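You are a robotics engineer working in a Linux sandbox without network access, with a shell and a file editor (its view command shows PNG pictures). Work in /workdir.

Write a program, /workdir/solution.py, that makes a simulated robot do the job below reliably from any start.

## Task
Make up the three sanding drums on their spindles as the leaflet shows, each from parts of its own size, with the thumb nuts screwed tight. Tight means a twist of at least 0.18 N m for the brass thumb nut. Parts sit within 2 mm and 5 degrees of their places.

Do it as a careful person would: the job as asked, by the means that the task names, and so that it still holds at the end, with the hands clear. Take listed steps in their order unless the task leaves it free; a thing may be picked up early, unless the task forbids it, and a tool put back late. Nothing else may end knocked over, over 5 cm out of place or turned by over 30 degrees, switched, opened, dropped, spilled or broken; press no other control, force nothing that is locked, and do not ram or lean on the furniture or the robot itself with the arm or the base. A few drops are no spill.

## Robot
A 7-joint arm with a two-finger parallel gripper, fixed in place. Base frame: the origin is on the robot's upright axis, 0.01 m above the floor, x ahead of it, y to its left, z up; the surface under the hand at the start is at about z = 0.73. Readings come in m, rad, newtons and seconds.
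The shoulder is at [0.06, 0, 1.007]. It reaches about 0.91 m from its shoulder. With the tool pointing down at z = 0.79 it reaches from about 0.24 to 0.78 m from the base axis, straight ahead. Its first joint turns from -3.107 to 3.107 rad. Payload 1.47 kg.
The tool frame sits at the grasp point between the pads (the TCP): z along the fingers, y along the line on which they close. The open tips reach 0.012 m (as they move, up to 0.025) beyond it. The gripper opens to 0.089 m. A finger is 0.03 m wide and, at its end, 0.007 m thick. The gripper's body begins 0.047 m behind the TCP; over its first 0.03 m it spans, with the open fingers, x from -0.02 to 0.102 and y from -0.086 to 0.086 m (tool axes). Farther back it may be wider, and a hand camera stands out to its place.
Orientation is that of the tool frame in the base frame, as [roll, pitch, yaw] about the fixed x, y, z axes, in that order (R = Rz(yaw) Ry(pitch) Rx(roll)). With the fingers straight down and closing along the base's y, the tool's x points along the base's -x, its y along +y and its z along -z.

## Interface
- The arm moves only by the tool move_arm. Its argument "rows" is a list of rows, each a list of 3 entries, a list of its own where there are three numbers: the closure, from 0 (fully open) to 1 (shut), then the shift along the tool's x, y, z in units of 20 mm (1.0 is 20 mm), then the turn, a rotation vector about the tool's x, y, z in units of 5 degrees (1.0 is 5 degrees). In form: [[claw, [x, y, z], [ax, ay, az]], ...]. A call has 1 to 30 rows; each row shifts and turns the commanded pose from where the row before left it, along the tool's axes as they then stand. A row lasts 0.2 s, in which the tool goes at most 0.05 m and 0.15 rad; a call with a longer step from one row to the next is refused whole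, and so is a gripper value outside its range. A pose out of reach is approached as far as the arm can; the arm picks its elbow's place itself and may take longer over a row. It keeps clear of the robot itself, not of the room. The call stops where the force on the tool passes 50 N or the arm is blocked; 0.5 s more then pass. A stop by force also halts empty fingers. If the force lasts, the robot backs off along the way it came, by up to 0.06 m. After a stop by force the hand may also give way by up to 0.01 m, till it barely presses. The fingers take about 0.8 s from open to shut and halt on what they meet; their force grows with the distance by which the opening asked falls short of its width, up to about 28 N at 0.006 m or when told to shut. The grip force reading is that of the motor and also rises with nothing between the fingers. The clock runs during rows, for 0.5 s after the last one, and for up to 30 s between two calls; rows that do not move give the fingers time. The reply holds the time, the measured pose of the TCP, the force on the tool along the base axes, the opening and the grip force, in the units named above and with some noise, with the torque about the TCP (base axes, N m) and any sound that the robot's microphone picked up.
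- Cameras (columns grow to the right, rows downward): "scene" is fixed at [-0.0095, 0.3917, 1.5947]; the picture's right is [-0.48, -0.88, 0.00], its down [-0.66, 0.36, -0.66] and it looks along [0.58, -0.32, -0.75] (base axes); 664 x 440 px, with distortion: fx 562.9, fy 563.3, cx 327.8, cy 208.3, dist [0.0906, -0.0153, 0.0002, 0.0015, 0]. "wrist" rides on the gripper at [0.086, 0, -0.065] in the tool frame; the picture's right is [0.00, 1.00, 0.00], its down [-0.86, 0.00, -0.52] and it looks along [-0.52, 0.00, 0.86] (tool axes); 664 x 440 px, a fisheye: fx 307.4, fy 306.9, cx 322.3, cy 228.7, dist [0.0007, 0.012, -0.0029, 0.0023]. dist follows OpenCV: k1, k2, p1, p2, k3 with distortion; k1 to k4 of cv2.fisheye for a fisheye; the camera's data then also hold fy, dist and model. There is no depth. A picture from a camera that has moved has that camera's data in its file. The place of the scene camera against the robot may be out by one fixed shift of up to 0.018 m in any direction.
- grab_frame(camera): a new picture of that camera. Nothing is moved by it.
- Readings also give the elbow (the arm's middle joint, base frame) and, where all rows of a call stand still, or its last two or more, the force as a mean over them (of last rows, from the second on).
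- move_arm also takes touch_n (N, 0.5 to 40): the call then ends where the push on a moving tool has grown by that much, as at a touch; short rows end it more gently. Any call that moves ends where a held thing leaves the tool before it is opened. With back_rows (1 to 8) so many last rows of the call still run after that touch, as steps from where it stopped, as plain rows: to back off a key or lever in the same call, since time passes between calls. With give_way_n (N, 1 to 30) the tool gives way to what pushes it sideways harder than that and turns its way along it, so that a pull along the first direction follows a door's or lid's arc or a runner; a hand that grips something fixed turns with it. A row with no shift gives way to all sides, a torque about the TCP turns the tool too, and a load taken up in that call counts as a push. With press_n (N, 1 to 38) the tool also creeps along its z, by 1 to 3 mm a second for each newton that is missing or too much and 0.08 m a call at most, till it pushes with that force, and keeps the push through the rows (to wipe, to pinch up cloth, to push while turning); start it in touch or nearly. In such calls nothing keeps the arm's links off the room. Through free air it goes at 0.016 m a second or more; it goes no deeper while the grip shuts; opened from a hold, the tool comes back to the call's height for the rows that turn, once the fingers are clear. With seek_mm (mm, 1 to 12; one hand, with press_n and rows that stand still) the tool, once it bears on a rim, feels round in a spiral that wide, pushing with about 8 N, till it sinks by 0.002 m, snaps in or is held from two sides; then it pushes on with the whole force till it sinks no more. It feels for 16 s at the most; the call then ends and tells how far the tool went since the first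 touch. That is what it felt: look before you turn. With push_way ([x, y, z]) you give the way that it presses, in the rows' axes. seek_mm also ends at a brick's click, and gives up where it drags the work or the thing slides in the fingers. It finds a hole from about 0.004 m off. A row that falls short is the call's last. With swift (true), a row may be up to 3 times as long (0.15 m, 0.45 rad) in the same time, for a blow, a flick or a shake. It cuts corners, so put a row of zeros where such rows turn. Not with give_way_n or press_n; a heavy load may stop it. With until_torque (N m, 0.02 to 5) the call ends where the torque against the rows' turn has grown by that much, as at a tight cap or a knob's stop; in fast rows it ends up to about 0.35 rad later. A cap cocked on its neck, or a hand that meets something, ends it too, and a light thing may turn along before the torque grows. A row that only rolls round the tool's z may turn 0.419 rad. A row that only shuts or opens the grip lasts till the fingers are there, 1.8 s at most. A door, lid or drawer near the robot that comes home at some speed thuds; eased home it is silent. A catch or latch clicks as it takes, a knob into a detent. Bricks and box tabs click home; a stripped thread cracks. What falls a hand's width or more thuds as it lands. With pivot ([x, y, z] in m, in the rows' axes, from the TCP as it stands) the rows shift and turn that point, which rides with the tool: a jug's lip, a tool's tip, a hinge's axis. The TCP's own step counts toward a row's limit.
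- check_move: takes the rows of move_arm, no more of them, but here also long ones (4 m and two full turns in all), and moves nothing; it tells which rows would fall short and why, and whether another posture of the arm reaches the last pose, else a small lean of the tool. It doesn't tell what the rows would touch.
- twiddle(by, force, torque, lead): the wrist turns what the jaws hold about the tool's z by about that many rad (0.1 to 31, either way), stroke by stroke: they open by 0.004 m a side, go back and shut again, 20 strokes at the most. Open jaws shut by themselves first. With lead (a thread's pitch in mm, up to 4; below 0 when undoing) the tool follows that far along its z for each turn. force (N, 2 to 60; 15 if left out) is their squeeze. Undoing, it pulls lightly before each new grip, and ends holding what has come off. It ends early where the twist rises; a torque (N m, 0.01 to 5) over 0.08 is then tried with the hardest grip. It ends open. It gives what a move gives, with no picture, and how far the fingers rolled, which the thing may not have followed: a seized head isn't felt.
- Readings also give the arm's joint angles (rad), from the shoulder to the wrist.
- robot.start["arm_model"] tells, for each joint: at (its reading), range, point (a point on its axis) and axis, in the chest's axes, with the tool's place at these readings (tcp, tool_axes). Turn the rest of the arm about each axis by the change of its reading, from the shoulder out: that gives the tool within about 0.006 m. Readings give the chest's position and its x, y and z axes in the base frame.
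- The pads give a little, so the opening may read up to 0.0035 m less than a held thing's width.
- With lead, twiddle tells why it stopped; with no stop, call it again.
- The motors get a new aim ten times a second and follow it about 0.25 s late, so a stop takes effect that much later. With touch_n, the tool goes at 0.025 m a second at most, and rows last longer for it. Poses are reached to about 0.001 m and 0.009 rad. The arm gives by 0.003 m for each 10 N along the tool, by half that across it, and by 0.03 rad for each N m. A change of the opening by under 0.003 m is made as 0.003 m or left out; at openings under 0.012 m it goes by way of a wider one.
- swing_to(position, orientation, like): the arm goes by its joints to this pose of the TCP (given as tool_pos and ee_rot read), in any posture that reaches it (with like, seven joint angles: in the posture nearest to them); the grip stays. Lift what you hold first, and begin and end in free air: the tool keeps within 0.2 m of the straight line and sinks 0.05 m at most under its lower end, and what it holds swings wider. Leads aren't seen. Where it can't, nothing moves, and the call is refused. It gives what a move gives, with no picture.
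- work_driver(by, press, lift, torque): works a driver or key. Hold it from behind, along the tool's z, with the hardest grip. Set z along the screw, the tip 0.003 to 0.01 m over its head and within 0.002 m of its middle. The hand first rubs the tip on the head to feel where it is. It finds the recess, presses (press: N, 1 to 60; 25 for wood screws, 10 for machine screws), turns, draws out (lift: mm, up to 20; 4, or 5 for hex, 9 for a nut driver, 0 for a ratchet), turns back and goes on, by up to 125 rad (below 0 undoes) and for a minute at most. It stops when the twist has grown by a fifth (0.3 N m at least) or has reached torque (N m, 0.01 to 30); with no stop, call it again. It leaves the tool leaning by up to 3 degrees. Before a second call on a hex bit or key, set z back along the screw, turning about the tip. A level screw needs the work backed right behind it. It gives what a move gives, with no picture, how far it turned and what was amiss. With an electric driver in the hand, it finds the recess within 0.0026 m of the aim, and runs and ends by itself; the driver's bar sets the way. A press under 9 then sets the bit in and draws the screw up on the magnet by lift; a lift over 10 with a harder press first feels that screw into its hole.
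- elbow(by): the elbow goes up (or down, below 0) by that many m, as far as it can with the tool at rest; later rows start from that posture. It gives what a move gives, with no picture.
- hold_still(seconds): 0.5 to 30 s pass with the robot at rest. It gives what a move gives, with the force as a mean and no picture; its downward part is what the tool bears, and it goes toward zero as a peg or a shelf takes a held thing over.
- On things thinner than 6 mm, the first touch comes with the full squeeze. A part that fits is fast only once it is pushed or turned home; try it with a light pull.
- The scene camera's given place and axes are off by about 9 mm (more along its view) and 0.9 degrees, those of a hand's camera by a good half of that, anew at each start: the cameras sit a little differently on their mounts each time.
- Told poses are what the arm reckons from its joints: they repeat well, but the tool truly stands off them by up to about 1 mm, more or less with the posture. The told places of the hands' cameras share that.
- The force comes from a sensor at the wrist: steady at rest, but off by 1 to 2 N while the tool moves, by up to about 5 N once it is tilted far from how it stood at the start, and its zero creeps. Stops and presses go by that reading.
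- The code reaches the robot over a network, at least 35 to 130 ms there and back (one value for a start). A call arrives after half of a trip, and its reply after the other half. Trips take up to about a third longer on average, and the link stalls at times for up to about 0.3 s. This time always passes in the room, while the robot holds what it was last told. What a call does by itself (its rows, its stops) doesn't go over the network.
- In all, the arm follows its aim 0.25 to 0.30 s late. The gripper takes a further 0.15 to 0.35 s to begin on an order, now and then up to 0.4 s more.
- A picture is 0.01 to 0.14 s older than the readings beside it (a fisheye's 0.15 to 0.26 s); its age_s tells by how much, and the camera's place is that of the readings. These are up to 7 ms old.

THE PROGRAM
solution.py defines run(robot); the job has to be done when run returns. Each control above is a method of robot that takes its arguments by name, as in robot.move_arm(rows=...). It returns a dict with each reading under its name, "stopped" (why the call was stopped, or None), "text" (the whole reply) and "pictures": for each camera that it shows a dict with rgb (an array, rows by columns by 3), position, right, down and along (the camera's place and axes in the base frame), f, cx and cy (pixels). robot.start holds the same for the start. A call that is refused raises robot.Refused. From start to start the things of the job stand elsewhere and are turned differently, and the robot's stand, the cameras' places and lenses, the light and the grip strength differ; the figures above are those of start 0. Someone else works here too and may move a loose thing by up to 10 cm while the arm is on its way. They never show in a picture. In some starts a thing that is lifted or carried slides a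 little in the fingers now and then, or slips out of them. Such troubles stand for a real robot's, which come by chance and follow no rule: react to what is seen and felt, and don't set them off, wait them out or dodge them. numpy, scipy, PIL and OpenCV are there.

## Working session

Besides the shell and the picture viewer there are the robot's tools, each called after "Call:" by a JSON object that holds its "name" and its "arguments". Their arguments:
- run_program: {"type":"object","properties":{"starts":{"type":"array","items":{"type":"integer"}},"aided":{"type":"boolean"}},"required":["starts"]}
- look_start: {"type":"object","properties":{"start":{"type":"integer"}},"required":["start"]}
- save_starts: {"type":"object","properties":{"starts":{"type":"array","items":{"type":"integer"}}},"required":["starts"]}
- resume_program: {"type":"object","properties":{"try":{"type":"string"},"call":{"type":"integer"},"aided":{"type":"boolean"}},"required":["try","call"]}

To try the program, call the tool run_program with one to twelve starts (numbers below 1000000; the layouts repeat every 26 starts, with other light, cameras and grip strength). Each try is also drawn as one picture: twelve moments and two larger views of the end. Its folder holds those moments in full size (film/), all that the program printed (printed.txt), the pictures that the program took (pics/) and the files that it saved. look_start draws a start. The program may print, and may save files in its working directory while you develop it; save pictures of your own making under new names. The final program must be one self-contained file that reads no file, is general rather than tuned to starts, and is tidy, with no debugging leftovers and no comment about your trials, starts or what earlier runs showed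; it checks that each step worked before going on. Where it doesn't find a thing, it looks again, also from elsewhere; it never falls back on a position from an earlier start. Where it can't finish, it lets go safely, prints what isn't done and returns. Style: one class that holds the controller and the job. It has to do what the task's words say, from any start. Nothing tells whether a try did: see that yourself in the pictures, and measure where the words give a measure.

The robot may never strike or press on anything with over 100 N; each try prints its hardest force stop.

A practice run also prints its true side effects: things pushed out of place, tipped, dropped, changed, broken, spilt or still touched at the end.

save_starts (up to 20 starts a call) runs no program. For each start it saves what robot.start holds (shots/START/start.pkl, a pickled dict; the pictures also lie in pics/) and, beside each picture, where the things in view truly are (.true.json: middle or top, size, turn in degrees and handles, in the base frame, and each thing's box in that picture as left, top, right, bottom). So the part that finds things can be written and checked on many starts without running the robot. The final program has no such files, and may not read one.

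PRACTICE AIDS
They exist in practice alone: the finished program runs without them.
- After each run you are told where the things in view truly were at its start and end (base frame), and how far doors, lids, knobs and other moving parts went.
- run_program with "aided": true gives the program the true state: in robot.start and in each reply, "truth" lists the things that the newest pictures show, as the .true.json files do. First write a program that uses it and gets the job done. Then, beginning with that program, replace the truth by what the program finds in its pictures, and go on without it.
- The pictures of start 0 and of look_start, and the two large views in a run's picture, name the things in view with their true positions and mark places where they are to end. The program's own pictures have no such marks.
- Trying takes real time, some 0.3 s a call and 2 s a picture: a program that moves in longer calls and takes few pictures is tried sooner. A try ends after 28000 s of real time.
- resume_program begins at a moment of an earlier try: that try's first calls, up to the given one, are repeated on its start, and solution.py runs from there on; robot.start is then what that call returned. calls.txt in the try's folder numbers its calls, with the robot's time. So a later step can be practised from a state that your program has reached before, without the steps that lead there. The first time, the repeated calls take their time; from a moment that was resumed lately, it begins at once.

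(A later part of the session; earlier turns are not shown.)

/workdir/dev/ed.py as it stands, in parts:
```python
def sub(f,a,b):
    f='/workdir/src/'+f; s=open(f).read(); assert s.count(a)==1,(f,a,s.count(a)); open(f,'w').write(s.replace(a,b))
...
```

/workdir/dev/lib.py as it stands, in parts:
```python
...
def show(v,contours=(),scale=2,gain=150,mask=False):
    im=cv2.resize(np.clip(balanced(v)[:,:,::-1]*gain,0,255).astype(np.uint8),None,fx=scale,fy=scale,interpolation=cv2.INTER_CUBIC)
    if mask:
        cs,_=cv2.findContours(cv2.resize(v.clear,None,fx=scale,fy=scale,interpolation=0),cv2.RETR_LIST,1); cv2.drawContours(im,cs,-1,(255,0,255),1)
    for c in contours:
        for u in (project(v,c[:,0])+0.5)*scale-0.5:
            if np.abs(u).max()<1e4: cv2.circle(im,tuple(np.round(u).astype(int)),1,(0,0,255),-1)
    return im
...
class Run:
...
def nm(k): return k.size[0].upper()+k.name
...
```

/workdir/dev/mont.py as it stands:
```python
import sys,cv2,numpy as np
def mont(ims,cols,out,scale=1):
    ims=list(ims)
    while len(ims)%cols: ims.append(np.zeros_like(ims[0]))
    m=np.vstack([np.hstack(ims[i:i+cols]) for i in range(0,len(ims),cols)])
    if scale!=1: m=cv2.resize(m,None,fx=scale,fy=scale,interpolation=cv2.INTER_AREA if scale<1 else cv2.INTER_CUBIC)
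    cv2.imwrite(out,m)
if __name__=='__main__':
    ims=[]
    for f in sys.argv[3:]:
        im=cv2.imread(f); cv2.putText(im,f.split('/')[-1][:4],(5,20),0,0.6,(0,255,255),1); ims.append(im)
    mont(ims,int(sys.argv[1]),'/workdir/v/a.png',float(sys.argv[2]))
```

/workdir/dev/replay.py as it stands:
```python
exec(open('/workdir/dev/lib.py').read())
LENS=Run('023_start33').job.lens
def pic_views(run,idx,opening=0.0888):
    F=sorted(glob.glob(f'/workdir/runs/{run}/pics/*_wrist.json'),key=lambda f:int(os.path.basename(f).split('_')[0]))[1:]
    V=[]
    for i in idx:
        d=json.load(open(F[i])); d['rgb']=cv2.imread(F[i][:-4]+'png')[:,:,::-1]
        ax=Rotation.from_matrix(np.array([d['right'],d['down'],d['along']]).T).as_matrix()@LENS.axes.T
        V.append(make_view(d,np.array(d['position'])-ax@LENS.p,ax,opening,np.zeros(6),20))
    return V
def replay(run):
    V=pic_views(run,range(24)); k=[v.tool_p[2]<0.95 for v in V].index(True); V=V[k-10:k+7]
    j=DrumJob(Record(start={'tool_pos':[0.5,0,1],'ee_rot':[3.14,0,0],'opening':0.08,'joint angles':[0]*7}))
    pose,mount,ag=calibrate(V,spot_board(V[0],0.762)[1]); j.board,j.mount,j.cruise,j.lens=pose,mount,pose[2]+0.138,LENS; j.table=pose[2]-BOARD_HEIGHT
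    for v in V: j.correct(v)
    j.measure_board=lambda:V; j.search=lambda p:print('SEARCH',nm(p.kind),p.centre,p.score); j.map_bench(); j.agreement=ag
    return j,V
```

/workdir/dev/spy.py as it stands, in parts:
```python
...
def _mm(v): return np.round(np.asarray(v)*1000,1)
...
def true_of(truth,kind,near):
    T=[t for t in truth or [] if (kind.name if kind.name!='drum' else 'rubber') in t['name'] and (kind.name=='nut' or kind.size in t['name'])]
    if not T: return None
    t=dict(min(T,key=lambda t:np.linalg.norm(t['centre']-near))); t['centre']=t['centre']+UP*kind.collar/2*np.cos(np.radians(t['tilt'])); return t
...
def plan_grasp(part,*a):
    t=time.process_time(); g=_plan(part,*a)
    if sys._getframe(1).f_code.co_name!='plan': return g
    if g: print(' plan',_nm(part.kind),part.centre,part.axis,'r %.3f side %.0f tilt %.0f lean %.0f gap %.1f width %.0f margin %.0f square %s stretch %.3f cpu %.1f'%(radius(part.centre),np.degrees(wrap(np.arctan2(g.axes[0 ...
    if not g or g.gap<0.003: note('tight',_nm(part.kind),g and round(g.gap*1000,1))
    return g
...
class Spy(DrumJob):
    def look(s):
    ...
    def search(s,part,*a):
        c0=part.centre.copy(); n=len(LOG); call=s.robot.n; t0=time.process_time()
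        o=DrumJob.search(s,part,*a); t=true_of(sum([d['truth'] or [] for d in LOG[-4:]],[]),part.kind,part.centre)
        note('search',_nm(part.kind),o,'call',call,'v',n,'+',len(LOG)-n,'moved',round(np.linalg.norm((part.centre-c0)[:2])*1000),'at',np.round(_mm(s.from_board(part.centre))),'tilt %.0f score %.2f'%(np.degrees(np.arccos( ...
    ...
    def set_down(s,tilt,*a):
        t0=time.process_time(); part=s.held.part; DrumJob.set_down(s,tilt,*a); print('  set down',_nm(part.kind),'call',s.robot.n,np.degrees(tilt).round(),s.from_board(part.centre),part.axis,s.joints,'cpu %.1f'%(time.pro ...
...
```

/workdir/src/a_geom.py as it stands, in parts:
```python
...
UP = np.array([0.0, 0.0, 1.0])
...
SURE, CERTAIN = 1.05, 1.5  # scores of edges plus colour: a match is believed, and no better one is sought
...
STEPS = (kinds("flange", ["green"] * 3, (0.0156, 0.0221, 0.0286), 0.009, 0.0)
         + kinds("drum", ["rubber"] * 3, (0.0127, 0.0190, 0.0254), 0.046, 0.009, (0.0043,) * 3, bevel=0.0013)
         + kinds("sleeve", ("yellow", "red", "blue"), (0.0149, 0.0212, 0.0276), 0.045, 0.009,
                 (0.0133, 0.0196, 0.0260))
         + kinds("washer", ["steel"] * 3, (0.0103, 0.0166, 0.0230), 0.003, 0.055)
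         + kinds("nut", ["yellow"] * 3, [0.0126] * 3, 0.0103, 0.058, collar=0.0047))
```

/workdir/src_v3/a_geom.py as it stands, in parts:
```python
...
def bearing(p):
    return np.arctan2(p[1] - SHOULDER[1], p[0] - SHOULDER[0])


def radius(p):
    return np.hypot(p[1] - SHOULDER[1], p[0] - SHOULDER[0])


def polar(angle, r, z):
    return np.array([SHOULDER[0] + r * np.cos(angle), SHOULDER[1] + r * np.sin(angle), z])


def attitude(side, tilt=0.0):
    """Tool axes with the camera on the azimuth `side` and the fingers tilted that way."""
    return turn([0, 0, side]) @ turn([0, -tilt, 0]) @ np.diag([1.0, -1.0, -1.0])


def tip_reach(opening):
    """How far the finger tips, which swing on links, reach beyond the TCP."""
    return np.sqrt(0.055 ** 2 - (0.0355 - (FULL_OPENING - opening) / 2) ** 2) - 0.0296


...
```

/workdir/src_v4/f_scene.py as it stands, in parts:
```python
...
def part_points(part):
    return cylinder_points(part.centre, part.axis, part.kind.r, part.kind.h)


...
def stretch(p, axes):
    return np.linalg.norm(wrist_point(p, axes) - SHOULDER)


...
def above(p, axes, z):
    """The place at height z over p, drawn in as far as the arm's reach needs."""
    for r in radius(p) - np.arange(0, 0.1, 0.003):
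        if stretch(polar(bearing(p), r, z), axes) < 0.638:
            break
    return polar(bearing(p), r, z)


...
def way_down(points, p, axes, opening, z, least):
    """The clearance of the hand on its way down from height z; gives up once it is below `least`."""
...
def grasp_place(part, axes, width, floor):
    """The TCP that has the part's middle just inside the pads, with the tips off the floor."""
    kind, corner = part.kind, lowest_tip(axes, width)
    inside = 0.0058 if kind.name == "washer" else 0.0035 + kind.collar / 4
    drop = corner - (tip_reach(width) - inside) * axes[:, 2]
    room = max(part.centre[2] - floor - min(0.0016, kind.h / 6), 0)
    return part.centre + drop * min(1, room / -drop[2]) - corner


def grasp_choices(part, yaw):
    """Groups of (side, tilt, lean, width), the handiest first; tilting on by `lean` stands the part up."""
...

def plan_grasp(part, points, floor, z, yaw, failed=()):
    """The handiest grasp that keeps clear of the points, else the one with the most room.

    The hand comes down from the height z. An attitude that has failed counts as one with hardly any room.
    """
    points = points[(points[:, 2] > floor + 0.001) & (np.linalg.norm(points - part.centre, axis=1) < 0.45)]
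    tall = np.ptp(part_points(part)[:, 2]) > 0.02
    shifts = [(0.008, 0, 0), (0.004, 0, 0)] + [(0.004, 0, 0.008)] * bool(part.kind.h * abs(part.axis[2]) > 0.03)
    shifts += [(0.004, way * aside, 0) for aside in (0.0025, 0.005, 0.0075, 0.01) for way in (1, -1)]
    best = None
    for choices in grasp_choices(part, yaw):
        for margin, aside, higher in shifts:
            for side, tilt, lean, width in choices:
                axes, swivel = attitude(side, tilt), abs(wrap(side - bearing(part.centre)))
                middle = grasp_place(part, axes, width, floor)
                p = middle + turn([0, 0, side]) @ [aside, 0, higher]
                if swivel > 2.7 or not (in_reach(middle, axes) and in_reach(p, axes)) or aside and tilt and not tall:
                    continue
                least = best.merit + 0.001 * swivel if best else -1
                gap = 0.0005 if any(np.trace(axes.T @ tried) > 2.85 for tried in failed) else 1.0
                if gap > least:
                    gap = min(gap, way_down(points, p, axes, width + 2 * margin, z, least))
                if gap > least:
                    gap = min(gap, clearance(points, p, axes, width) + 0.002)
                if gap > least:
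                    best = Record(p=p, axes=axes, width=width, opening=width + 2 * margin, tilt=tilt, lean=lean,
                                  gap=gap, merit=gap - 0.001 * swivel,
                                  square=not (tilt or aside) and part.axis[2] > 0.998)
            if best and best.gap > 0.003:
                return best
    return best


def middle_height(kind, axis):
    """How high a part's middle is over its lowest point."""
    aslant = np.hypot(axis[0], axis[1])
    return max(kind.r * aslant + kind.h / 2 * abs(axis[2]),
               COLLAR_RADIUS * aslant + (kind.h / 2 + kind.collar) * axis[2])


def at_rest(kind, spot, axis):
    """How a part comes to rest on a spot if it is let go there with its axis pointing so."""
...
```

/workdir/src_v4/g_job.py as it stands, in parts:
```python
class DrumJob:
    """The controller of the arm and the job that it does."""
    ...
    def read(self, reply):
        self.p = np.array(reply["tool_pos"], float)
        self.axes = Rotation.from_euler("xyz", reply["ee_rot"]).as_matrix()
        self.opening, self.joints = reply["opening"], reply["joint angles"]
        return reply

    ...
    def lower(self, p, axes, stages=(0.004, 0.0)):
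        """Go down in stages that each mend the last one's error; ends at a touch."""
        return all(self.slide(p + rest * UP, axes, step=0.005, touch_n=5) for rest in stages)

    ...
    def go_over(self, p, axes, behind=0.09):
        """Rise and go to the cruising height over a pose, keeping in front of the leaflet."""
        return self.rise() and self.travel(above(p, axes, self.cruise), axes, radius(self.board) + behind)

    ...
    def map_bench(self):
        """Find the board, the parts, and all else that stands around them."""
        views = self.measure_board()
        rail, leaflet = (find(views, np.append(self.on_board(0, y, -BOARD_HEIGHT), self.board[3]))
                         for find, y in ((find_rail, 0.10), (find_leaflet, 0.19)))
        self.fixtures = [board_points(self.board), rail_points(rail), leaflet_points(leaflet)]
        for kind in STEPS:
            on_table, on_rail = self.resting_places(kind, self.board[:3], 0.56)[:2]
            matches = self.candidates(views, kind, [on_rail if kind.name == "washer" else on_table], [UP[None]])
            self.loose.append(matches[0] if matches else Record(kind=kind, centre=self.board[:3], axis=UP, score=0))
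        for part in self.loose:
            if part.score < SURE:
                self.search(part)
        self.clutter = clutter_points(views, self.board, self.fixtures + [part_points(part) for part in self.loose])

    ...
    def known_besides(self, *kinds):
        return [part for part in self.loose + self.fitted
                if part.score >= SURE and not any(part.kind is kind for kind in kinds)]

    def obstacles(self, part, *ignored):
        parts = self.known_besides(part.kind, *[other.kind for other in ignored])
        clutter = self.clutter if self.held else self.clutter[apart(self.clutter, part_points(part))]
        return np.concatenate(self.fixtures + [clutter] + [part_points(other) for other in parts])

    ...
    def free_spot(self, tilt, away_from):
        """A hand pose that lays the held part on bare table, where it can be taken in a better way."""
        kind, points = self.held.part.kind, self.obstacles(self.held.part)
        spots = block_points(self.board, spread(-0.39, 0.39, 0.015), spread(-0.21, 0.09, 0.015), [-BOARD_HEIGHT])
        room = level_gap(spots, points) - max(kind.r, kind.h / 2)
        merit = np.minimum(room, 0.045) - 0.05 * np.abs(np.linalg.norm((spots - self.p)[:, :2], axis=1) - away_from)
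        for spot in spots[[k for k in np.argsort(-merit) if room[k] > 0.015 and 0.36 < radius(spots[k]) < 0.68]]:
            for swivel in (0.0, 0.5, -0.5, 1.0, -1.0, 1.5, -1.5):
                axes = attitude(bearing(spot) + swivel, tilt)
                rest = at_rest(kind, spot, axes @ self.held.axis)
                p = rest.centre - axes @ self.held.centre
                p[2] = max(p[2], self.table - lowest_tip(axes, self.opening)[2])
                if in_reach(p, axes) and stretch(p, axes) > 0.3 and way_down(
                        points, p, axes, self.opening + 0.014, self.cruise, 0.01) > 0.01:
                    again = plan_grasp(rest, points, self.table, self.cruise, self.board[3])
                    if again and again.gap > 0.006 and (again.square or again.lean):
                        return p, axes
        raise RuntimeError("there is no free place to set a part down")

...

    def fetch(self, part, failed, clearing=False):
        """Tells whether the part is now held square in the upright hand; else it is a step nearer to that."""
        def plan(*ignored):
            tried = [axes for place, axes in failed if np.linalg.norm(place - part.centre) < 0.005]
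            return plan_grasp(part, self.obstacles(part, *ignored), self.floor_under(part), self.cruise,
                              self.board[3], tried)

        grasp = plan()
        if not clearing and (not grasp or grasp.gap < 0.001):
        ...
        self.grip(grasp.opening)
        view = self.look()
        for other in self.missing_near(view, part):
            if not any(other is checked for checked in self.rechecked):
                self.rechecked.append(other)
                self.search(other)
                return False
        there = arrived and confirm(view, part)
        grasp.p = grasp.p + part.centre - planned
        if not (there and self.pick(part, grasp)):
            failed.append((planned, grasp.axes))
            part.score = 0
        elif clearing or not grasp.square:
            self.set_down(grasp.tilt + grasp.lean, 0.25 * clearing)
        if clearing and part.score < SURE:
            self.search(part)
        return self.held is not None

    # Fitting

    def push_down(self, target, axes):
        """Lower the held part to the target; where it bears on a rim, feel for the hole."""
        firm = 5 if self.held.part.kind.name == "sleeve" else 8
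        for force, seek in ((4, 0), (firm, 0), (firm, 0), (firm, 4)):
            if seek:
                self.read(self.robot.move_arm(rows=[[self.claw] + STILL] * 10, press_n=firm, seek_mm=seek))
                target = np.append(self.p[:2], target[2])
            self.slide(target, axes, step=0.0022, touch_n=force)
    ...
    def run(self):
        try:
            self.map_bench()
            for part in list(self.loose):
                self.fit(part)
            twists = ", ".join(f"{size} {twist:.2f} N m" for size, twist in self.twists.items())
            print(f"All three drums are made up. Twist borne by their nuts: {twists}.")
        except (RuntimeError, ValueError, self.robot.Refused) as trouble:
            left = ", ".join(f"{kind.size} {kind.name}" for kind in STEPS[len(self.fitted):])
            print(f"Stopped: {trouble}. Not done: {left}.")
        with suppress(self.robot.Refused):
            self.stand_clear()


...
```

```bash
cd /workdir && cp -r src src_v5 && cp solution.py solution_v5.py && python3 - <<'E'
exec(open('dev/ed.py').read())
sub('f_scene.py','def middle_height(','''def drag_stroke(part, drum):
    """Hand axes, and the TCP at both ends of a stroke, that drag a part in under the rim of a held drum."""
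    angle, kind = bearing(part.centre), drum.kind
    axes = attitude(angle, 1.03)
    p = (polar(angle, radius(part.centre) + part.kind.r / 2, part_points(part)[:, 2].max())
         - axes @ [-kind.r, 0, tip_reach(2 * kind.r) - PAD_DEPTH + TOP_GRIP + kind.h / 2 - kind.bevel])
    start = above(p, axes, p[2])
    return axes, start, polar(angle, radius(start) - 0.08, p[2])


def middle_height(''')
sub('f_scene.py','else 0.0035 + kind.collar / 4','else PAD_DEPTH + kind.collar / 4')
sub('a_geom.py','STILL = ','''PAD_DEPTH, TOP_GRIP = 0.0035, 0.014  # how far the tips pass a part's middle, and how much higher they hold its top
STILL = ''')
sub('g_job.py','def fetch(self, part, failed, clearing=False):','def fetch(self, part, failed, clearing=False, higher=0.0):')
sub('g_job.py','        grasp.p = grasp.p + part.centre - planned\n','        grasp.p = grasp.p + part.centre - planned + higher * grasp.square * UP\n')
sub('g_job.py','''    # Fitting
''','''    def too_far(self, part):
        return not plan_grasp(part, np.zeros((0, 3)), self.table, self.cruise, self.board[3])

    def draw_in(self, part):
        """If a part lies beyond the fingers' reach, drag it nearer with a rubber drum held by its top."""
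        drum, failed = min((other for other in self.loose if other.kind.name == "drum"), key=self.too_far), []
        for _ in range(12):
            if not all(thing.score >= SURE or self.search(thing) for thing in (part, drum)) or not self.too_far(part):
                return
            axes, start, end = drag_stroke(part, drum)

            def blocks(points):
                return any(way_down(points, p, axes, 2 * drum.kind.r, self.cruise, 0) < 0.006 for p in (start, end))

            if blocks(self.obstacles(part, *self.loose)):
                return
            in_the_way = [other for other in self.known_besides(part.kind, drum.kind) if blocks(part_points(other))]
            if in_the_way:
                self.fetch(in_the_way[0], failed, clearing=True)
            elif self.fetch(drum, failed, higher=TOP_GRIP):
                if self.go_over(start, axes) and self.lower(start, axes, (0.012, 0.004)):
                    self.slide(start - 0.005 * UP, axes, step=0.0011, touch_n=2)
                    self.slide(np.append(end[:2], self.p[2] - 0.002), axes, step=0.0022, touch_n=15)
                self.set_down(0.0, 0.35)
                part.score = 0

    # Fitting
''')
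sub('g_job.py','''            for part in list(self.loose):
''','''            for part in self.loose:
                self.draw_in(part)
            for part in list(self.loose):
''')
E
cat > dev/onlydraw.py <<'E'

class OnlyDraw(JOB):
    def fit(s,part): pass
    def slide(s,p,axes=None,step=0.02,**o):
        ok=DrumJob.slide(s,p,axes,step,**o)
        if sys._getframe(1).f_code.co_name=='draw_in':
            l=s.robot.last; v=s.look(); t=true_of(v.truth,STEPS[-1],s.p)
            print('DRAG',s.robot.n,ok,'r %.4f z %.4f'%(radius(s.p),s.p[2]),'to go',_mm(p-s.p),l['force'],s.joints,'view',v.index,t and (round(radius(t['centre']),4),t['tilt']))
        return ok
JOB=OnlyDraw
E
cat src/*.py dev/spy.py dev/onlydraw.py > solution.py; python3 - <<'E'
exec(open('dev/replay.py').read())
j,V=replay('031_start116'); p=j.loose[-1]; d=j.loose[3]
print([j.too_far(q) for q in j.loose])
axes,a,b=drag_stroke(p,d); print(a,b,stretch(a,axes),radius(a))
for q in j.loose: print(nm(q.kind),[round(way_down(part_points(q),x,axes,0.025,j.cruise,0)*1000) for x in (a,b)],end='; ')
print([way_down(j.obstacles(p,*j.loose),x,axes,0.025,j.cruise,0) for x in (a,b)])
E
```

```text
[False, False, False, False, False, False, False, False, False, False, False, False, False, False, True]
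[ 0.5725 -0.7025  0.7896] [ 0.5253 -0.6378  0.7896] 0.6378802453442449 0.8695489307835136
Sflange [20, 20]; Mflange [20, 20]; Lflange [20, 20]; Sdrum [20, 20]; Mdrum [20, 20]; Ldrum [20, 20]; Ssleeve [-3, -2]; Msleeve [20, 20]; Lsleeve [20, 13]; Swasher [20, 20]; Mwasher [20, 20]; Lwasher [20, 20]; Snut [20, 20]; Mnut [20, 20]; Lnut [20, 20]; [np.float64(0.02), np.float64(0.02)]
```

Call:
{"name": "run_program", "arguments": {"starts": [116], "aided": true}}

```text
start 116: the program ran to its end; ended at 1134 s after 633 calls; force stops 0; side effects: none; picture: runs/038_start116/film.png
truly, at the start (base frame, m): small flange middle [0.359, -0.143, 0.738], turned -124.0 degrees; small rubber drum middle [0.701, -0.016, 0.757], turned 43.0 degrees; small sanding sleeve middle [0.492, -0.634, 0.756], turned 147.0 degrees; small washer middle [0.642, -0.33, 0.749], turned -98.0 degrees; medium flange middle [0.397, -0.217, 0.738], turned 139.0 degrees; medium rubber drum middle [0.593, -0.08, 0.757], turned 165.0 degrees; medium sanding sleeve middle [0.461, -0.315, 0.756], turned -16.0 degrees; medium washer middle [0.632, -0.375, 0.749], turned -101.0 degrees; large flange middle [0.463, 0.089, 0.738], turned 171.0 degrees; large rubber drum middle [0.83, -0.08, 0.757], turned 26.0 degrees; large sanding sleeve middle [0.373, -0.604, 0.756], turned 22.0 degrees; large washer middle [0.658, -0.242, 0.749], turned -101.0 degrees; brass thumb nut middle [0.482, -0.509, 0.741], turned 136.0 degrees; brass thumb nut middle [0.594, -0.733, 0.741], turned -25.0 degrees; brass thumb nut middle [0.593, -0.457, 0.741], turned 86.0 degrees
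truly, at the end (base frame, m): small flange middle [0.359, -0.143, 0.738], turned -124.0 degrees; small rubber drum middle [0.325, -0.342, 0.757], turned -21.0 degrees; small sanding sleeve middle [0.371, -0.409, 0.756], turned 145.0 degrees; small washer middle [0.642, -0.33, 0.749], turned -98.0 degrees; medium flange middle [0.397, -0.217, 0.738], turned 139.0 degrees; medium rubber drum middle [0.593, -0.08, 0.757], turned 165.0 degrees; medium sanding sleeve middle [0.461, -0.315, 0.756], turned -16.0 degrees; medium washer middle [0.632, -0.375, 0.749], turned -101.0 degrees; large flange middle [0.463, 0.089, 0.738], turned 171.0 degrees; large rubber drum middle [0.83, -0.08, 0.757], turned 26.0 degrees; large sanding sleeve middle [0.373, -0.604, 0.756], turned 22.0 degrees; large washer middle [0.658, -0.242, 0.749], turned -101.0 degrees; brass thumb nut middle [0.482, -0.509, 0.741], turned 136.0 degrees; brass thumb nut middle [0.592, -0.731, 0.741], turned -26.0 degrees; brass thumb nut middle [0.593, -0.457, 0.741], turned 86.0 degrees
15
!! slipped Sdrum [ 1.  -0.8 -0.2] 64 v 115
DRAG 622 True r 0.7878 z 0.7848 to go [-0.3  0.3  0.3] [-2.2, -1.1, 3.6] [-1.18, 1.176, 0.513, 1.398, 0.468, -0.501, -0.843] view 115 (np.float64(0.9041), 0)
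   stop 628 move_arm touch [0.323, -0.3401, 0.7929] [-0.5, -0.4, 0.1] 0.0239
  set down Sdrum call 629 0.0 [ 0.0959 -0.2101  0.001 ] [0. 0. 1.] [-0.096, 0.258, -0.798, 2.384, 0.328, 0.597, -0.239] cpu 0.1
All three drums are made up. Twist borne by their nuts: .
................................................................................................................................................................................................................................................................................................................................................................................................................................................................................................................................................................................................................................................................................................................................................................................................................................................................................................................................................................................................................................................................................................................................................................................................................................................................................................................................................................................................................................................................................................................................................................................................................................................................................................................................................................................................................................................................................................................................................................................................................................................................................

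fitted 0 twists dz -0.8 cpu 24
```

```bash
cd /workdir && grep -E "DRAG|slipped|stop|search" runs/038_start116/printed.txt | head -24 | cut -c1-220; python3 - <<'E'
exec(open('dev/lib.py').read())
R=Run('038_start116'); I=[i for i,d in enumerate(R.log) if d['tag']=='slide'][:4]
ims=[cv2.resize(show(R[i],scale=1)[100:320,156:488],None,fx=2,fy=2,interpolation=2) for i in I]
cv2.imwrite('/tmp/a.png',np.vstack([np.hstack(ims[:2]),np.hstack(ims[2:4])]))
E
```

```text
   stop 62 move_arm touch [0.5574, -0.2381, 0.7808] [-0.7, -0.1, 0.9] 0.02
   stop 63 move_arm touch [0.5575, -0.2381, 0.7808] [-0.2, -0.2, 0.7] 0.02
   stop 85 move_arm touch [0.3681, -0.4059, 0.7773] [-0.6, -0.2, 1.4] 0.0288
   stop 109 move_arm touch [0.5706, -0.7006, 0.7877] [-1.9, -1.0, 4.6] 0.0239
!! slipped Sdrum [ 0.9 -0.8  0.2] 60 v 24
DRAG 111 False r 0.8671 z 0.7880 to go [ 0.1  0.3 -4.1] [-1.9, -1.0, 4.6] [-0.923, 1.428, -0.01, 0.796, 0.106, -0.112, -0.087] view 24 (np.float64(0.9069), 0)
!! slipped Sdrum [ 0.9 -0.3 -0.4] 61 v 25
DRAG 115 True r 0.7869 z 0.7861 to go [-0.3 -0.2 -0.1] [-2.0, -0.9, 3.6] [-0.965, 1.101, 0.058, 1.466, 0.072, -0.456, -0.106] view 25 (np.float64(0.9069), 0)
   stop 121 move_arm touch [0.3239, -0.3412, 0.7922] [-0.3, -0.2, 0.5] 0.0239
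!! search Lnut True call 122 v 26 + 4 moved 1 at [428. 130. -12.] tilt 0 score 1.67 err (1.2, 0) cpu 0
   stop 157 move_arm touch [0.5724, -0.7024, 0.7873] [-1.7, -1.1, 4.1] 0.0239
!! slipped Sdrum [ 1.8 -1.6 -0.8] 62 v 33
DRAG 159 False r 0.8695 z 0.7882 to go [-0.3  0.1 -4.3] [-1.7, -1.1, 4.1] [-0.909, 1.449, -0.019, 0.75, 0.216, -0.089, -0.185] view 33 (np.float64(0.9069), 0)
!! slipped Sdrum [ 1.6 -0.6 -0.3] 62 v 34
DRAG 163 True r 0.7895 z 0.7864 to go [ 0.1  0.3 -0.2] [-2.0, -1.1, 3.9] [-1.023, 1.11, 0.157, 1.45, 0.124, -0.445, -0.236] view 34 (np.float64(0.9069), 0)
   stop 169 move_arm touch [0.3227, -0.341, 0.7929] [-0.1, -0.4, 0.4] 0.0239
!! search Lnut True call 170 v 35 + 4 moved 0 at [428. 130. -12.] tilt 0 score 1.63 err (1.3, 0) cpu 0
   stop 205 move_arm touch [0.5724, -0.7024, 0.7866] [-1.6, -1.2, 4.1] 0.0239
!! slipped Sdrum [ 3.  -1.3 -0.6] 65 v 42
DRAG 207 False r 0.8697 z 0.7876 to go [-0.9  0.  -3.7] [-1.6, -1.2, 4.1] [-0.876, 1.466, -0.045, 0.71, 0.459, -0.072, -0.384] view 42 (np.float64(0.9055), 0)
!! slipped Sdrum [ 2.6 -0.8  0.2] 65 v 43
DRAG 211 True r 0.7891 z 0.7854 to go [ 0.  -0.1  0.2] [-1.7, -1.5, 4.1] [-1.077, 1.134, 0.3, 1.426, 0.312, -0.471, -0.52] view 43 (np.float64(0.9055), 0)
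   stop 217 move_arm touch [0.3234, -0.3414, 0.792] [0.0, -0.7, 0.2] 0.0239
!! search Lnut True call 218 v 44 + 4 moved 1 at [428. 129. -12.] tilt 0 score 1.62 err (0.5, 0) cpu 0
```

View /tmp/a.png

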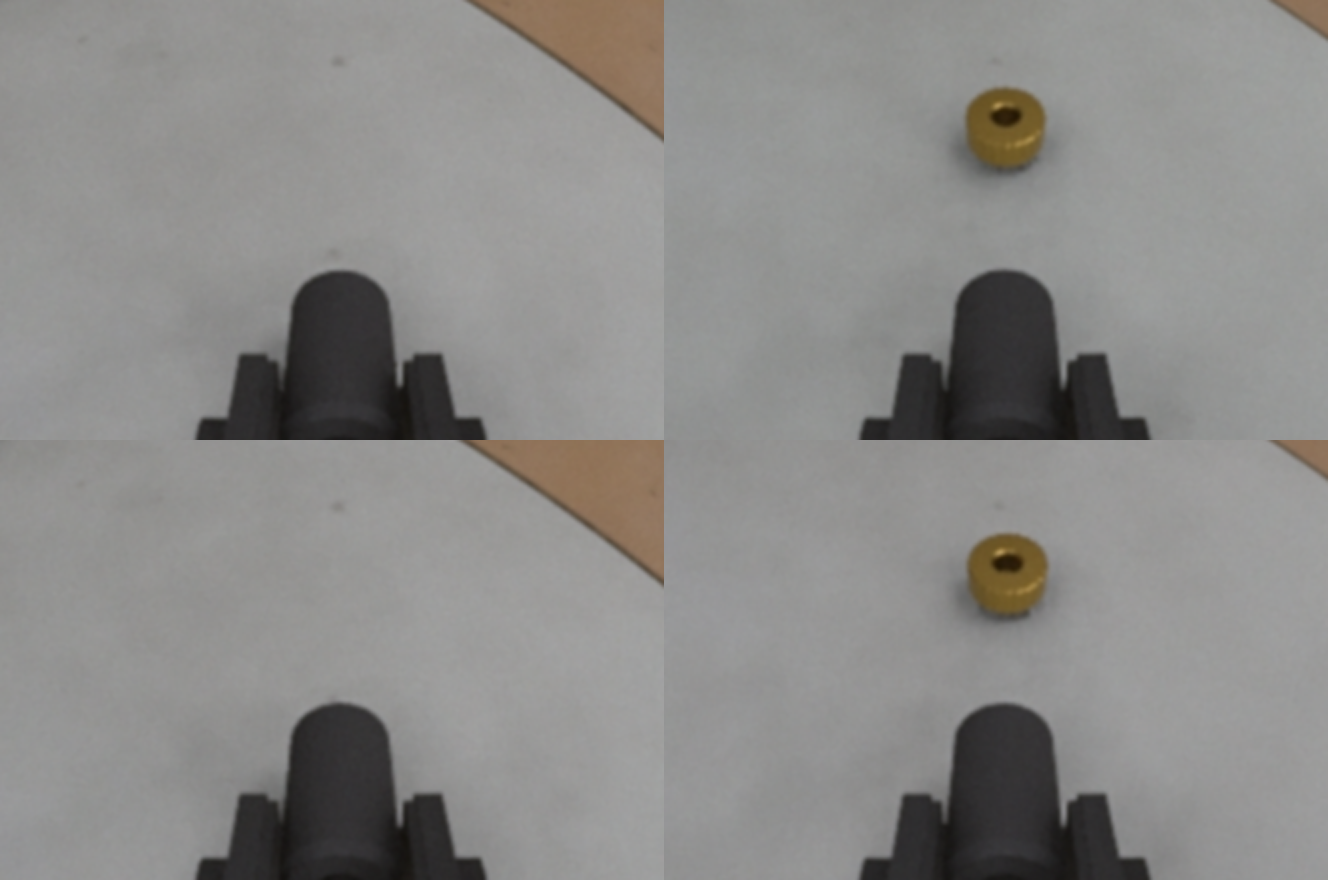

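```bash
cd /workdir && rm -r src && cp -r src_v5 src && python3 - <<'E'
exec(open('dev/ed.py').read())
sub('f_scene.py','def middle_height(','''def rake_stroke(part, sleeve, floor):
    """Hand axes, and the TCP at both ends of a stroke, that draw a part in inside a sleeve held at arm's length."""
    angle, kind = bearing(part.centre), sleeve.kind
    taken, axes = attitude(0, RAKE_TILT), attitude(angle, RAKE_TILT + RAKE_SWING)
    foot = -(grasp_place(at_rest(kind, np.zeros(3), UP), taken, 2 * kind.r, 0) + [RAKE_ASIDE, 0, RAKE_HIGHER]) @ taken
    p = np.append(part.centre[:2], floor + 0.001 + RAKE_SWING * kind.r) - axes @ foot
    start = above(p, axes, p[2])
    if np.linalg.norm(start - p) > kind.bore - part.kind.r:
        return None
    return Record(axes=axes, start=start, end=polar(angle, radius(start) - 0.09, p[2]))


def middle_height(''')
sub('a_geom.py','STILL = ','''RAKE_TILT, RAKE_SWING = 0.87, 0.12  # a sleeve that serves as a rake is taken aslant, then swung out a little more
RAKE_ASIDE, RAKE_HIGHER = -0.012, 0.008  # and it is held by the pads' far corners, near its top
STILL = ''')
sub('f_scene.py','def plan_grasp(part, points, floor, z, yaw, failed=()):','def plan_grasp(part, points, floor, z, yaw, failed=(), as_rake=False):')
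sub('f_scene.py','''    best = None
    for choices in grasp_choices(part, yaw):
''','''    best, groups, upright = None, grasp_choices(part, yaw), part.axis[2] > 0.998
    if as_rake and upright:
        groups = [[(side, RAKE_TILT, 0.0, 2 * part.kind.r) for side in np.radians(range(0, 360, 10))]]
        shifts = [(0.006, RAKE_ASIDE, RAKE_HIGHER)]
    for choices in groups:
''')
sub('f_scene.py','''                                  gap=gap, merit=gap - 0.001 * swivel,
                                  square=not (tilt or aside) and part.axis[2] > 0.998)''','''                                  gap=gap, merit=gap - 0.001 * swivel,
                                  ready=upright and (as_rake or not (tilt or aside)))''')
sub('g_job.py','(again.square or again.lean)','(again.ready or again.lean)')
sub('g_job.py','elif clearing or not grasp.square:','elif clearing or not grasp.ready:')
sub('g_job.py','''def fetch(self, part, failed, clearing=False):
        """Tells whether the part is now held square in the upright hand; else it is a step nearer to that."""''','''def fetch(self, part, failed, clearing=False, as_rake=False):
        """Tells whether the part is now held ready for its use; else it has come a step nearer to that."""''')
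sub('g_job.py','self.board[3], tried)','self.board[3], tried, as_rake)')
sub('g_job.py','''    # Fitting
''','''    def blocks(self, points, stroke, opening):
        return any(way_down(points, p, stroke.axes, opening, self.cruise, 0) < 0.005
                   for p in (stroke.start, stroke.end))

    def rake_in(self, part):
        """If a part lies beyond the fingers' reach, set the widest sleeve over it and draw it nearer."""
        sleeve, failed = max(self.loose, key=lambda other: other.kind.bore), []
        for _ in range(12):
            if not all(thing.score >= SURE or self.search(thing) for thing in (part, sleeve)):
                return
            if plan_grasp(part, np.zeros((0, 3)), self.table, self.cruise, self.board[3]):
                return
            stroke, opening = rake_stroke(part, sleeve, self.table), 2 * sleeve.kind.r
            if not stroke or self.blocks(self.obstacles(part, *self.loose), stroke, opening):
                return
            in_the_way = [other for other in self.known_besides(part.kind, sleeve.kind)
                          if self.blocks(part_points(other), stroke, opening)]
            if in_the_way:
                self.fetch(in_the_way[0], failed, clearing=True)
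            elif self.fetch(sleeve, failed, as_rake=True):
                if self.go_over(stroke.start, stroke.axes) and self.lower(stroke.start, stroke.axes, (0.05, 0.02)):
                    self.lower(stroke.start, stroke.axes)
                    self.slide(np.append(stroke.end[:2], self.p[2]), stroke.axes, step=0.004, touch_n=8)
                    part.centre, part.score = stroke.end, 0
                self.set_down(RAKE_TILT, 0.35)

    # Fitting
''')
sub('g_job.py','''            for part in list(self.loose):
''','''            for part in self.loose:
                self.rake_in(part)
            for part in list(self.loose):
''')
E
sed -i 's/g\.square/g.ready/' dev/spy.py; sed -i 's/draw_in/rake_in/' dev/onlydraw.py
cat >> dev/onlydraw.py <<'E'
_low=DrumJob.lower
def lower(s,p,axes,*a):
    ok=_low(s,p,axes,*a)
    if sys._getframe(1).f_code.co_name=='rake_in':
        l=s.robot.last; v=s.look(); print('LOWER',s.robot.n,ok,_mm(p-s.p),l['force'],s.joints,'view',v.index)
    return ok
OnlyDraw.lower=lower
E
cat src/*.py dev/spy.py dev/onlydraw.py > solution.py; python3 - <<'E'
exec(open('dev/replay.py').read())
j,V=replay('031_start116'); p=j.loose[-1]; d=j.loose[8]
s=rake_stroke(p,d,j.table); print(s,stretch(s.start,s.axes))
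print([nm(q.kind) for q in j.loose if j.blocks(part_points(q),s,0.055)],j.blocks(j.obstacles(p,*j.loose),s,0.055))
print(plan_grasp(d,j.obstacles(d),j.table,j.cruise,j.board[3],(),True))
for r in np.arange(0.9,0.93,0.002):
    q=Record(kind=p.kind,centre=polar(-0.9,r,0.74),axis=UP); print(round(r,3),bool(rake_stroke(q,d,0.73)),end='; ')
E
```

```text
namespace(axes=array([[ 0.3234, -0.8079,  0.4927],
       [-0.4433, -0.5894, -0.6754],
       [ 0.836 ,  0.    , -0.5487]]), start=array([ 0.5703, -0.6995,  0.7775]), end=array([ 0.5173, -0.6268,  0.7775])) 0.6373921186012673
['Ssleeve'] False
namespace(p=array([ 0.3614, -0.5804,  0.7767]), axes=array([[ 0.3224, -0.866 ,  0.3822],
       [-0.5584, -0.5   , -0.6619],
       [ 0.7643,  0.    , -0.6448]]), width=0.0552, opening=0.0672, tilt=0.87, lean=0.0, gap=np.float64(0.02), merit=np.float64(0.01995713637626431), ready=True)
0.9 True; 0.902 True; 0.904 True; 0.906 True; 0.908 True; 0.91 False; 0.912 False; 0.914 False; 0.916 False; 0.918 False; 0.92 False; 0.922 False; 0.924 False; 0.926 False; 0.928 False; 0.93 False; 
```

Call:
{"name": "run_program", "arguments": {"starts": [116], "aided": true}}

```text
start 116: the program ran to its end; ended at 380 s after 217 calls; force stops 0; side effects: none; picture: runs/039_start116/film.png
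truly, at the start (base frame, m): small flange middle [0.359, -0.143, 0.738], turned -124.0 degrees; small rubber drum middle [0.701, -0.016, 0.757], turned 43.0 degrees; small sanding sleeve middle [0.492, -0.634, 0.756], turned 147.0 degrees; small washer middle [0.642, -0.33, 0.749], turned -98.0 degrees; medium flange middle [0.397, -0.217, 0.738], turned 139.0 degrees; medium rubber drum middle [0.593, -0.08, 0.757], turned 165.0 degrees; medium sanding sleeve middle [0.461, -0.315, 0.756], turned -16.0 degrees; medium washer middle [0.632, -0.375, 0.749], turned -101.0 degrees; large flange middle [0.463, 0.089, 0.738], turned 171.0 degrees; large rubber drum middle [0.83, -0.08, 0.757], turned 26.0 degrees; large sanding sleeve middle [0.373, -0.604, 0.756], turned 22.0 degrees; large washer middle [0.658, -0.242, 0.749], turned -101.0 degrees; brass thumb nut middle [0.482, -0.509, 0.741], turned 136.0 degrees; brass thumb nut middle [0.594, -0.733, 0.741], turned -25.0 degrees; brass thumb nut middle [0.593, -0.457, 0.741], turned 86.0 degrees
truly, at the end (base frame, m): small flange middle [0.359, -0.143, 0.738], turned -124.0 degrees; small rubber drum middle [0.701, -0.016, 0.757], turned 43.0 degrees; small sanding sleeve middle [0.319, -0.444, 0.756], turned 138.0 degrees; small washer middle [0.642, -0.33, 0.749], turned -98.0 degrees; medium flange middle [0.397, -0.217, 0.738], turned 139.0 degrees; medium rubber drum middle [0.593, -0.08, 0.757], turned 165.0 degrees; medium sanding sleeve middle [0.461, -0.315, 0.756], turned -16.0 degrees; medium washer middle [0.632, -0.375, 0.749], turned -101.0 degrees; large flange middle [0.463, 0.089, 0.738], turned 171.0 degrees; large rubber drum middle [0.83, -0.08, 0.757], turned 26.0 degrees; large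 sanding sleeve middle [0.375, -0.291, 0.756], turned 141.0 degrees; large washer middle [0.658, -0.242, 0.749], turned -101.0 degrees; brass thumb nut middle [0.482, -0.509, 0.741], turned 136.0 degrees; brass thumb nut middle [0.569, -0.696, 0.741], turned -31.0 degrees; brass thumb nut middle [0.593, -0.457, 0.741], turned 86.0 degrees
, 0.173, -2.213] view 41 (np.float64(0.8623), 0)
   stop 198 move_arm touch [0.3238, -0.3305, 0.7808] [-0.7, 0.3, 3.7] 0.0533
  set down Lsleeve call 199 50.0 [ 0.0661 -0.1946  0.0005] [0. 0. 1.] [-0.826, 0.494, -0.468, 2.162, 1.072, 1.285, -2.693] cpu 0.1
!! search Lnut True call 199 v 42 + 4 moved 99 at [397.  99. -12.] tilt 0 score 1.51 err (0.4, 0) cpu 1
All three drums are made up. Twist borne by their nuts: .
........................................................................................................................................................................................................................................................................................................................................................................................................................................................................................................................................................................................................................................................................................................................................................................................................................................................................................................................................................................................................................................................................................................................................................................................................................................................................................................................................................................................................................................................................................................................................................................................................................................................................................................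........................................................................................................................................................................................................................................................................................................................................................................
unconfirmed fetch Lsleeve v 31 e 0.06 c -0.06 50
fitted 0 twists dz -1.0 cpu 16
```

```bash
cd /workdir && sed -n '18,$p' runs/039_start116/printed.txt | grep -v '^\.\.\.' | cut -c1-200; python3 - <<'E'
exec(open('dev/lib.py').read())
R=Run('039_start116'); I=[i for i,d in enumerate(R.log) if d['tag'] in('slide','lower')][:6]
ims=[cv2.resize(show(R[i],scale=1)[100:320,156:488],None,fx=1.5,fy=1.5,interpolation=2) for i in I]
cv2.imwrite('/tmp/a.png',np.vstack([np.hstack(ims[:3]),np.hstack(ims[3:6])]))
E
```

```text
Mnut [ 0.593  -0.4567  0.743 ] 0.71 1.58
Lnut [ 0.594  -0.7323  0.743 ] 0.63 1.37
 plan Ssleeve [ 0.4922 -0.6326  0.7556] [-0.  0.  1.] r 0.766 side 5 tilt 15 lean 0 gap 20.0 width 30 margin 8 square False stretch 0.624 cpu 0.1
  confirm fetch Ssleeve view 18 call 70 True edges 0.87 colour 0.72 shift [-0.7 -1.9] err [-0.5 -0.5 -0.4]
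  confirm pick Ssleeve view 19 call 73 True edges 1.00 colour 0.95 shift [-0.3  0.1] err [-0.8 -0.4 -0.4]
  pick Ssleeve True call 81 [-0.831, 1.018, -0.346, 0.819, 0.358, 1.093, -0.216] 0.0288
   stop 85 move_arm touch [0.3157, -0.4397, 0.7761] [-0.5, -0.4, 1.2] 0.0288
  set down Ssleeve call 86 15.0 [ 0.1988 -0.1948  0.0005] [0. 0. 1.] [-0.611, 0.375, -0.382, 2.311, 0.476, 0.246, -0.356] cpu 0.1
 plan Lsleeve [ 0.3746 -0.6032  0.7556] [0. 0. 1.] r 0.680 side 32 tilt 50 lean 0 gap 20.0 width 55 margin 6 square True stretch 0.460 cpu 0.0
  confirm fetch Lsleeve view 21 call 94 True edges 0.78 colour 0.00 shift [-1.3 -0.4] err [ 0.3  0.4 -0.4]
  confirm pick Lsleeve view 22 call 97 True edges 1.00 colour 0.00 shift [-0.3 -0.1] err [-0.1  0.3 -0.4]
  pick Lsleeve True call 105 [-1.059, 0.447, -0.159, 1.88, 1.494, 0.552, -1.906] 0.0533
  in hand: true-believed [ 2.1 -1.7 -0.2] 7 view 24
!! slipped Lsleeve [ 2.1 -1.7 -0.2] 7 v 24
LOWER 112 True [  0.4  -0.1 -20.4] [-1.6, -0.9, 4.3] [-0.681, 1.464, -0.534, 0.695, 1.382, 0.141, -0.829] view 24
  in hand: true-believed [ 2.  -2.1 -0.2] 7 view 25
!! slipped Lsleeve [ 2.  -2.1 -0.2] 7 v 25
LOWER 116 True [-0.2  0.2 -0.4] [-1.6, -1.1, 4.1] [-0.707, 1.536, -0.536, 0.613, 1.361, 0.14, -0.801] view 25
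  in hand: true-believed [15.8 -1.2  2.9] 49 view 26
!! slipped Lsleeve [15.8 -1.2  2.9] 49 v 26
DRAG 119 True r 0.7719 z 0.7762 to go [ 1.  -1.   0.7] [-1.8, -1.0, 3.8] [-0.553, 1.107, -0.471, 1.237, 2.508, 0.162, -2.084] view 26 (np.float64(0.8853), 0)
   stop 125 move_arm touch [0.3224, -0.3314, 0.7804] [-0.9, 0.4, 4.1] 0.0527
  set down Lsleeve call 126 50.0 [ 0.0671 -0.1957  0.0005] [0. 0. 1.] [-0.799, 0.504, -0.499, 2.159, 1.079, 1.297, -2.7] cpu 0.1
!! search Lnut True call 126 v 27 + 4 moved 111 at [413. 115. -12.] tilt 0 score 1.66 err (0.9, 0) cpu 1
 plan Lsleeve [ 0.343  -0.3153  0.7556] [0. 0. 1.] r 0.424 side 38 tilt 50 lean 0 gap 20.0 width 55 margin 6 square True stretch 0.231 cpu 0.0
  confirm fetch Lsleeve view 31 call 147 False edges 0.06 colour -0.06 shift [ 1.7 -1.1] err [-30.3 -39.4  -0.4]
!! unconfirmed fetch Lsleeve v 31 e 0.06 c -0.06 50
!! search Lsleeve True call 147 v 32 + 4 moved 49 at [  24. -172.    0.] tilt 0 score 1.31 err (0.8, 0) cpu 1
 plan Lsleeve [ 0.3748 -0.2777  0.7556] [-0.  0.  1.] r 0.420 side 41 tilt 50 lean 0 gap 20.0 width 55 margin 6 square True stretch 0.236 cpu 0.0
  confirm fetch Lsleeve view 36 call 168 True edges 0.78 colour 0.00 shift [0.4 0.6] err [ 0.2 -0.1 -0.4]
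  confirm pick Lsleeve view 37 call 171 True edges 1.00 colour 0.00 shift [-0.1  0.1] err [-0.   0.  -0.4]
  pick Lsleeve True call 179 [-1.281, -0.272, 0.237, 2.719, 1.436, 0.787, -2.197] 0.0533
  in hand: true-believed [ 2.1 -2.6 -0.5] 7 view 39
!! slipped Lsleeve [ 2.1 -2.6 -0.5] 7 v 39
LOWER 185 True [ -0.7   0.7 -20. ] [-1.3, -1.1, 4.0] [-0.71, 1.386, -0.346, 0.778, 1.356, 0.054, -0.983] view 39
  in hand: true-believed [ 1.9 -2.2 -0.6] 7 view 40
!! slipped Lsleeve [ 1.9 -2.2 -0.6] 7 v 40
LOWER 189 True [ 0.  -0.3 -0.2] [-1.7, -1.3, 4.1] [-0.719, 1.44, -0.346, 0.733, 1.342, 0.051, -0.963] view 40
  in hand: true-believed [14.6 -1.7  4.9] 48 view 41
!! slipped Lsleeve [14.6 -1.7  4.9] 48 v 41
DRAG 192 True r 0.7638 z 0.7763 to go [0.4 0.8 0.4] [-1.7, -1.0, 3.7] [-0.579, 1.061, -0.431, 1.281, 2.595, 0.173, -2.213] view 41 (np.float64(0.8623), 0)
   stop 198 move_arm touch [0.3238, -0.3305, 0.7808] [-0.7, 0.3, 3.7] 0.0533
  set down Lsleeve call 199 50.0 [ 0.0661 -0.1946  0.0005] [0. 0. 1.] [-0.826, 0.494, -0.468, 2.162, 1.072, 1.285, -2.693] cpu 0.1
!! search Lnut True call 199 v 42 + 4 moved 99 at [397.  99. -12.] tilt 0 score 1.51 err (0.4, 0) cpu 1
All three drums are made up. Twist borne by their nuts: .
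unconfirmed fetch Lsleeve v 31 e 0.06 c -0.06 50
fitted 0 twists dz -1.0 cpu 16
```

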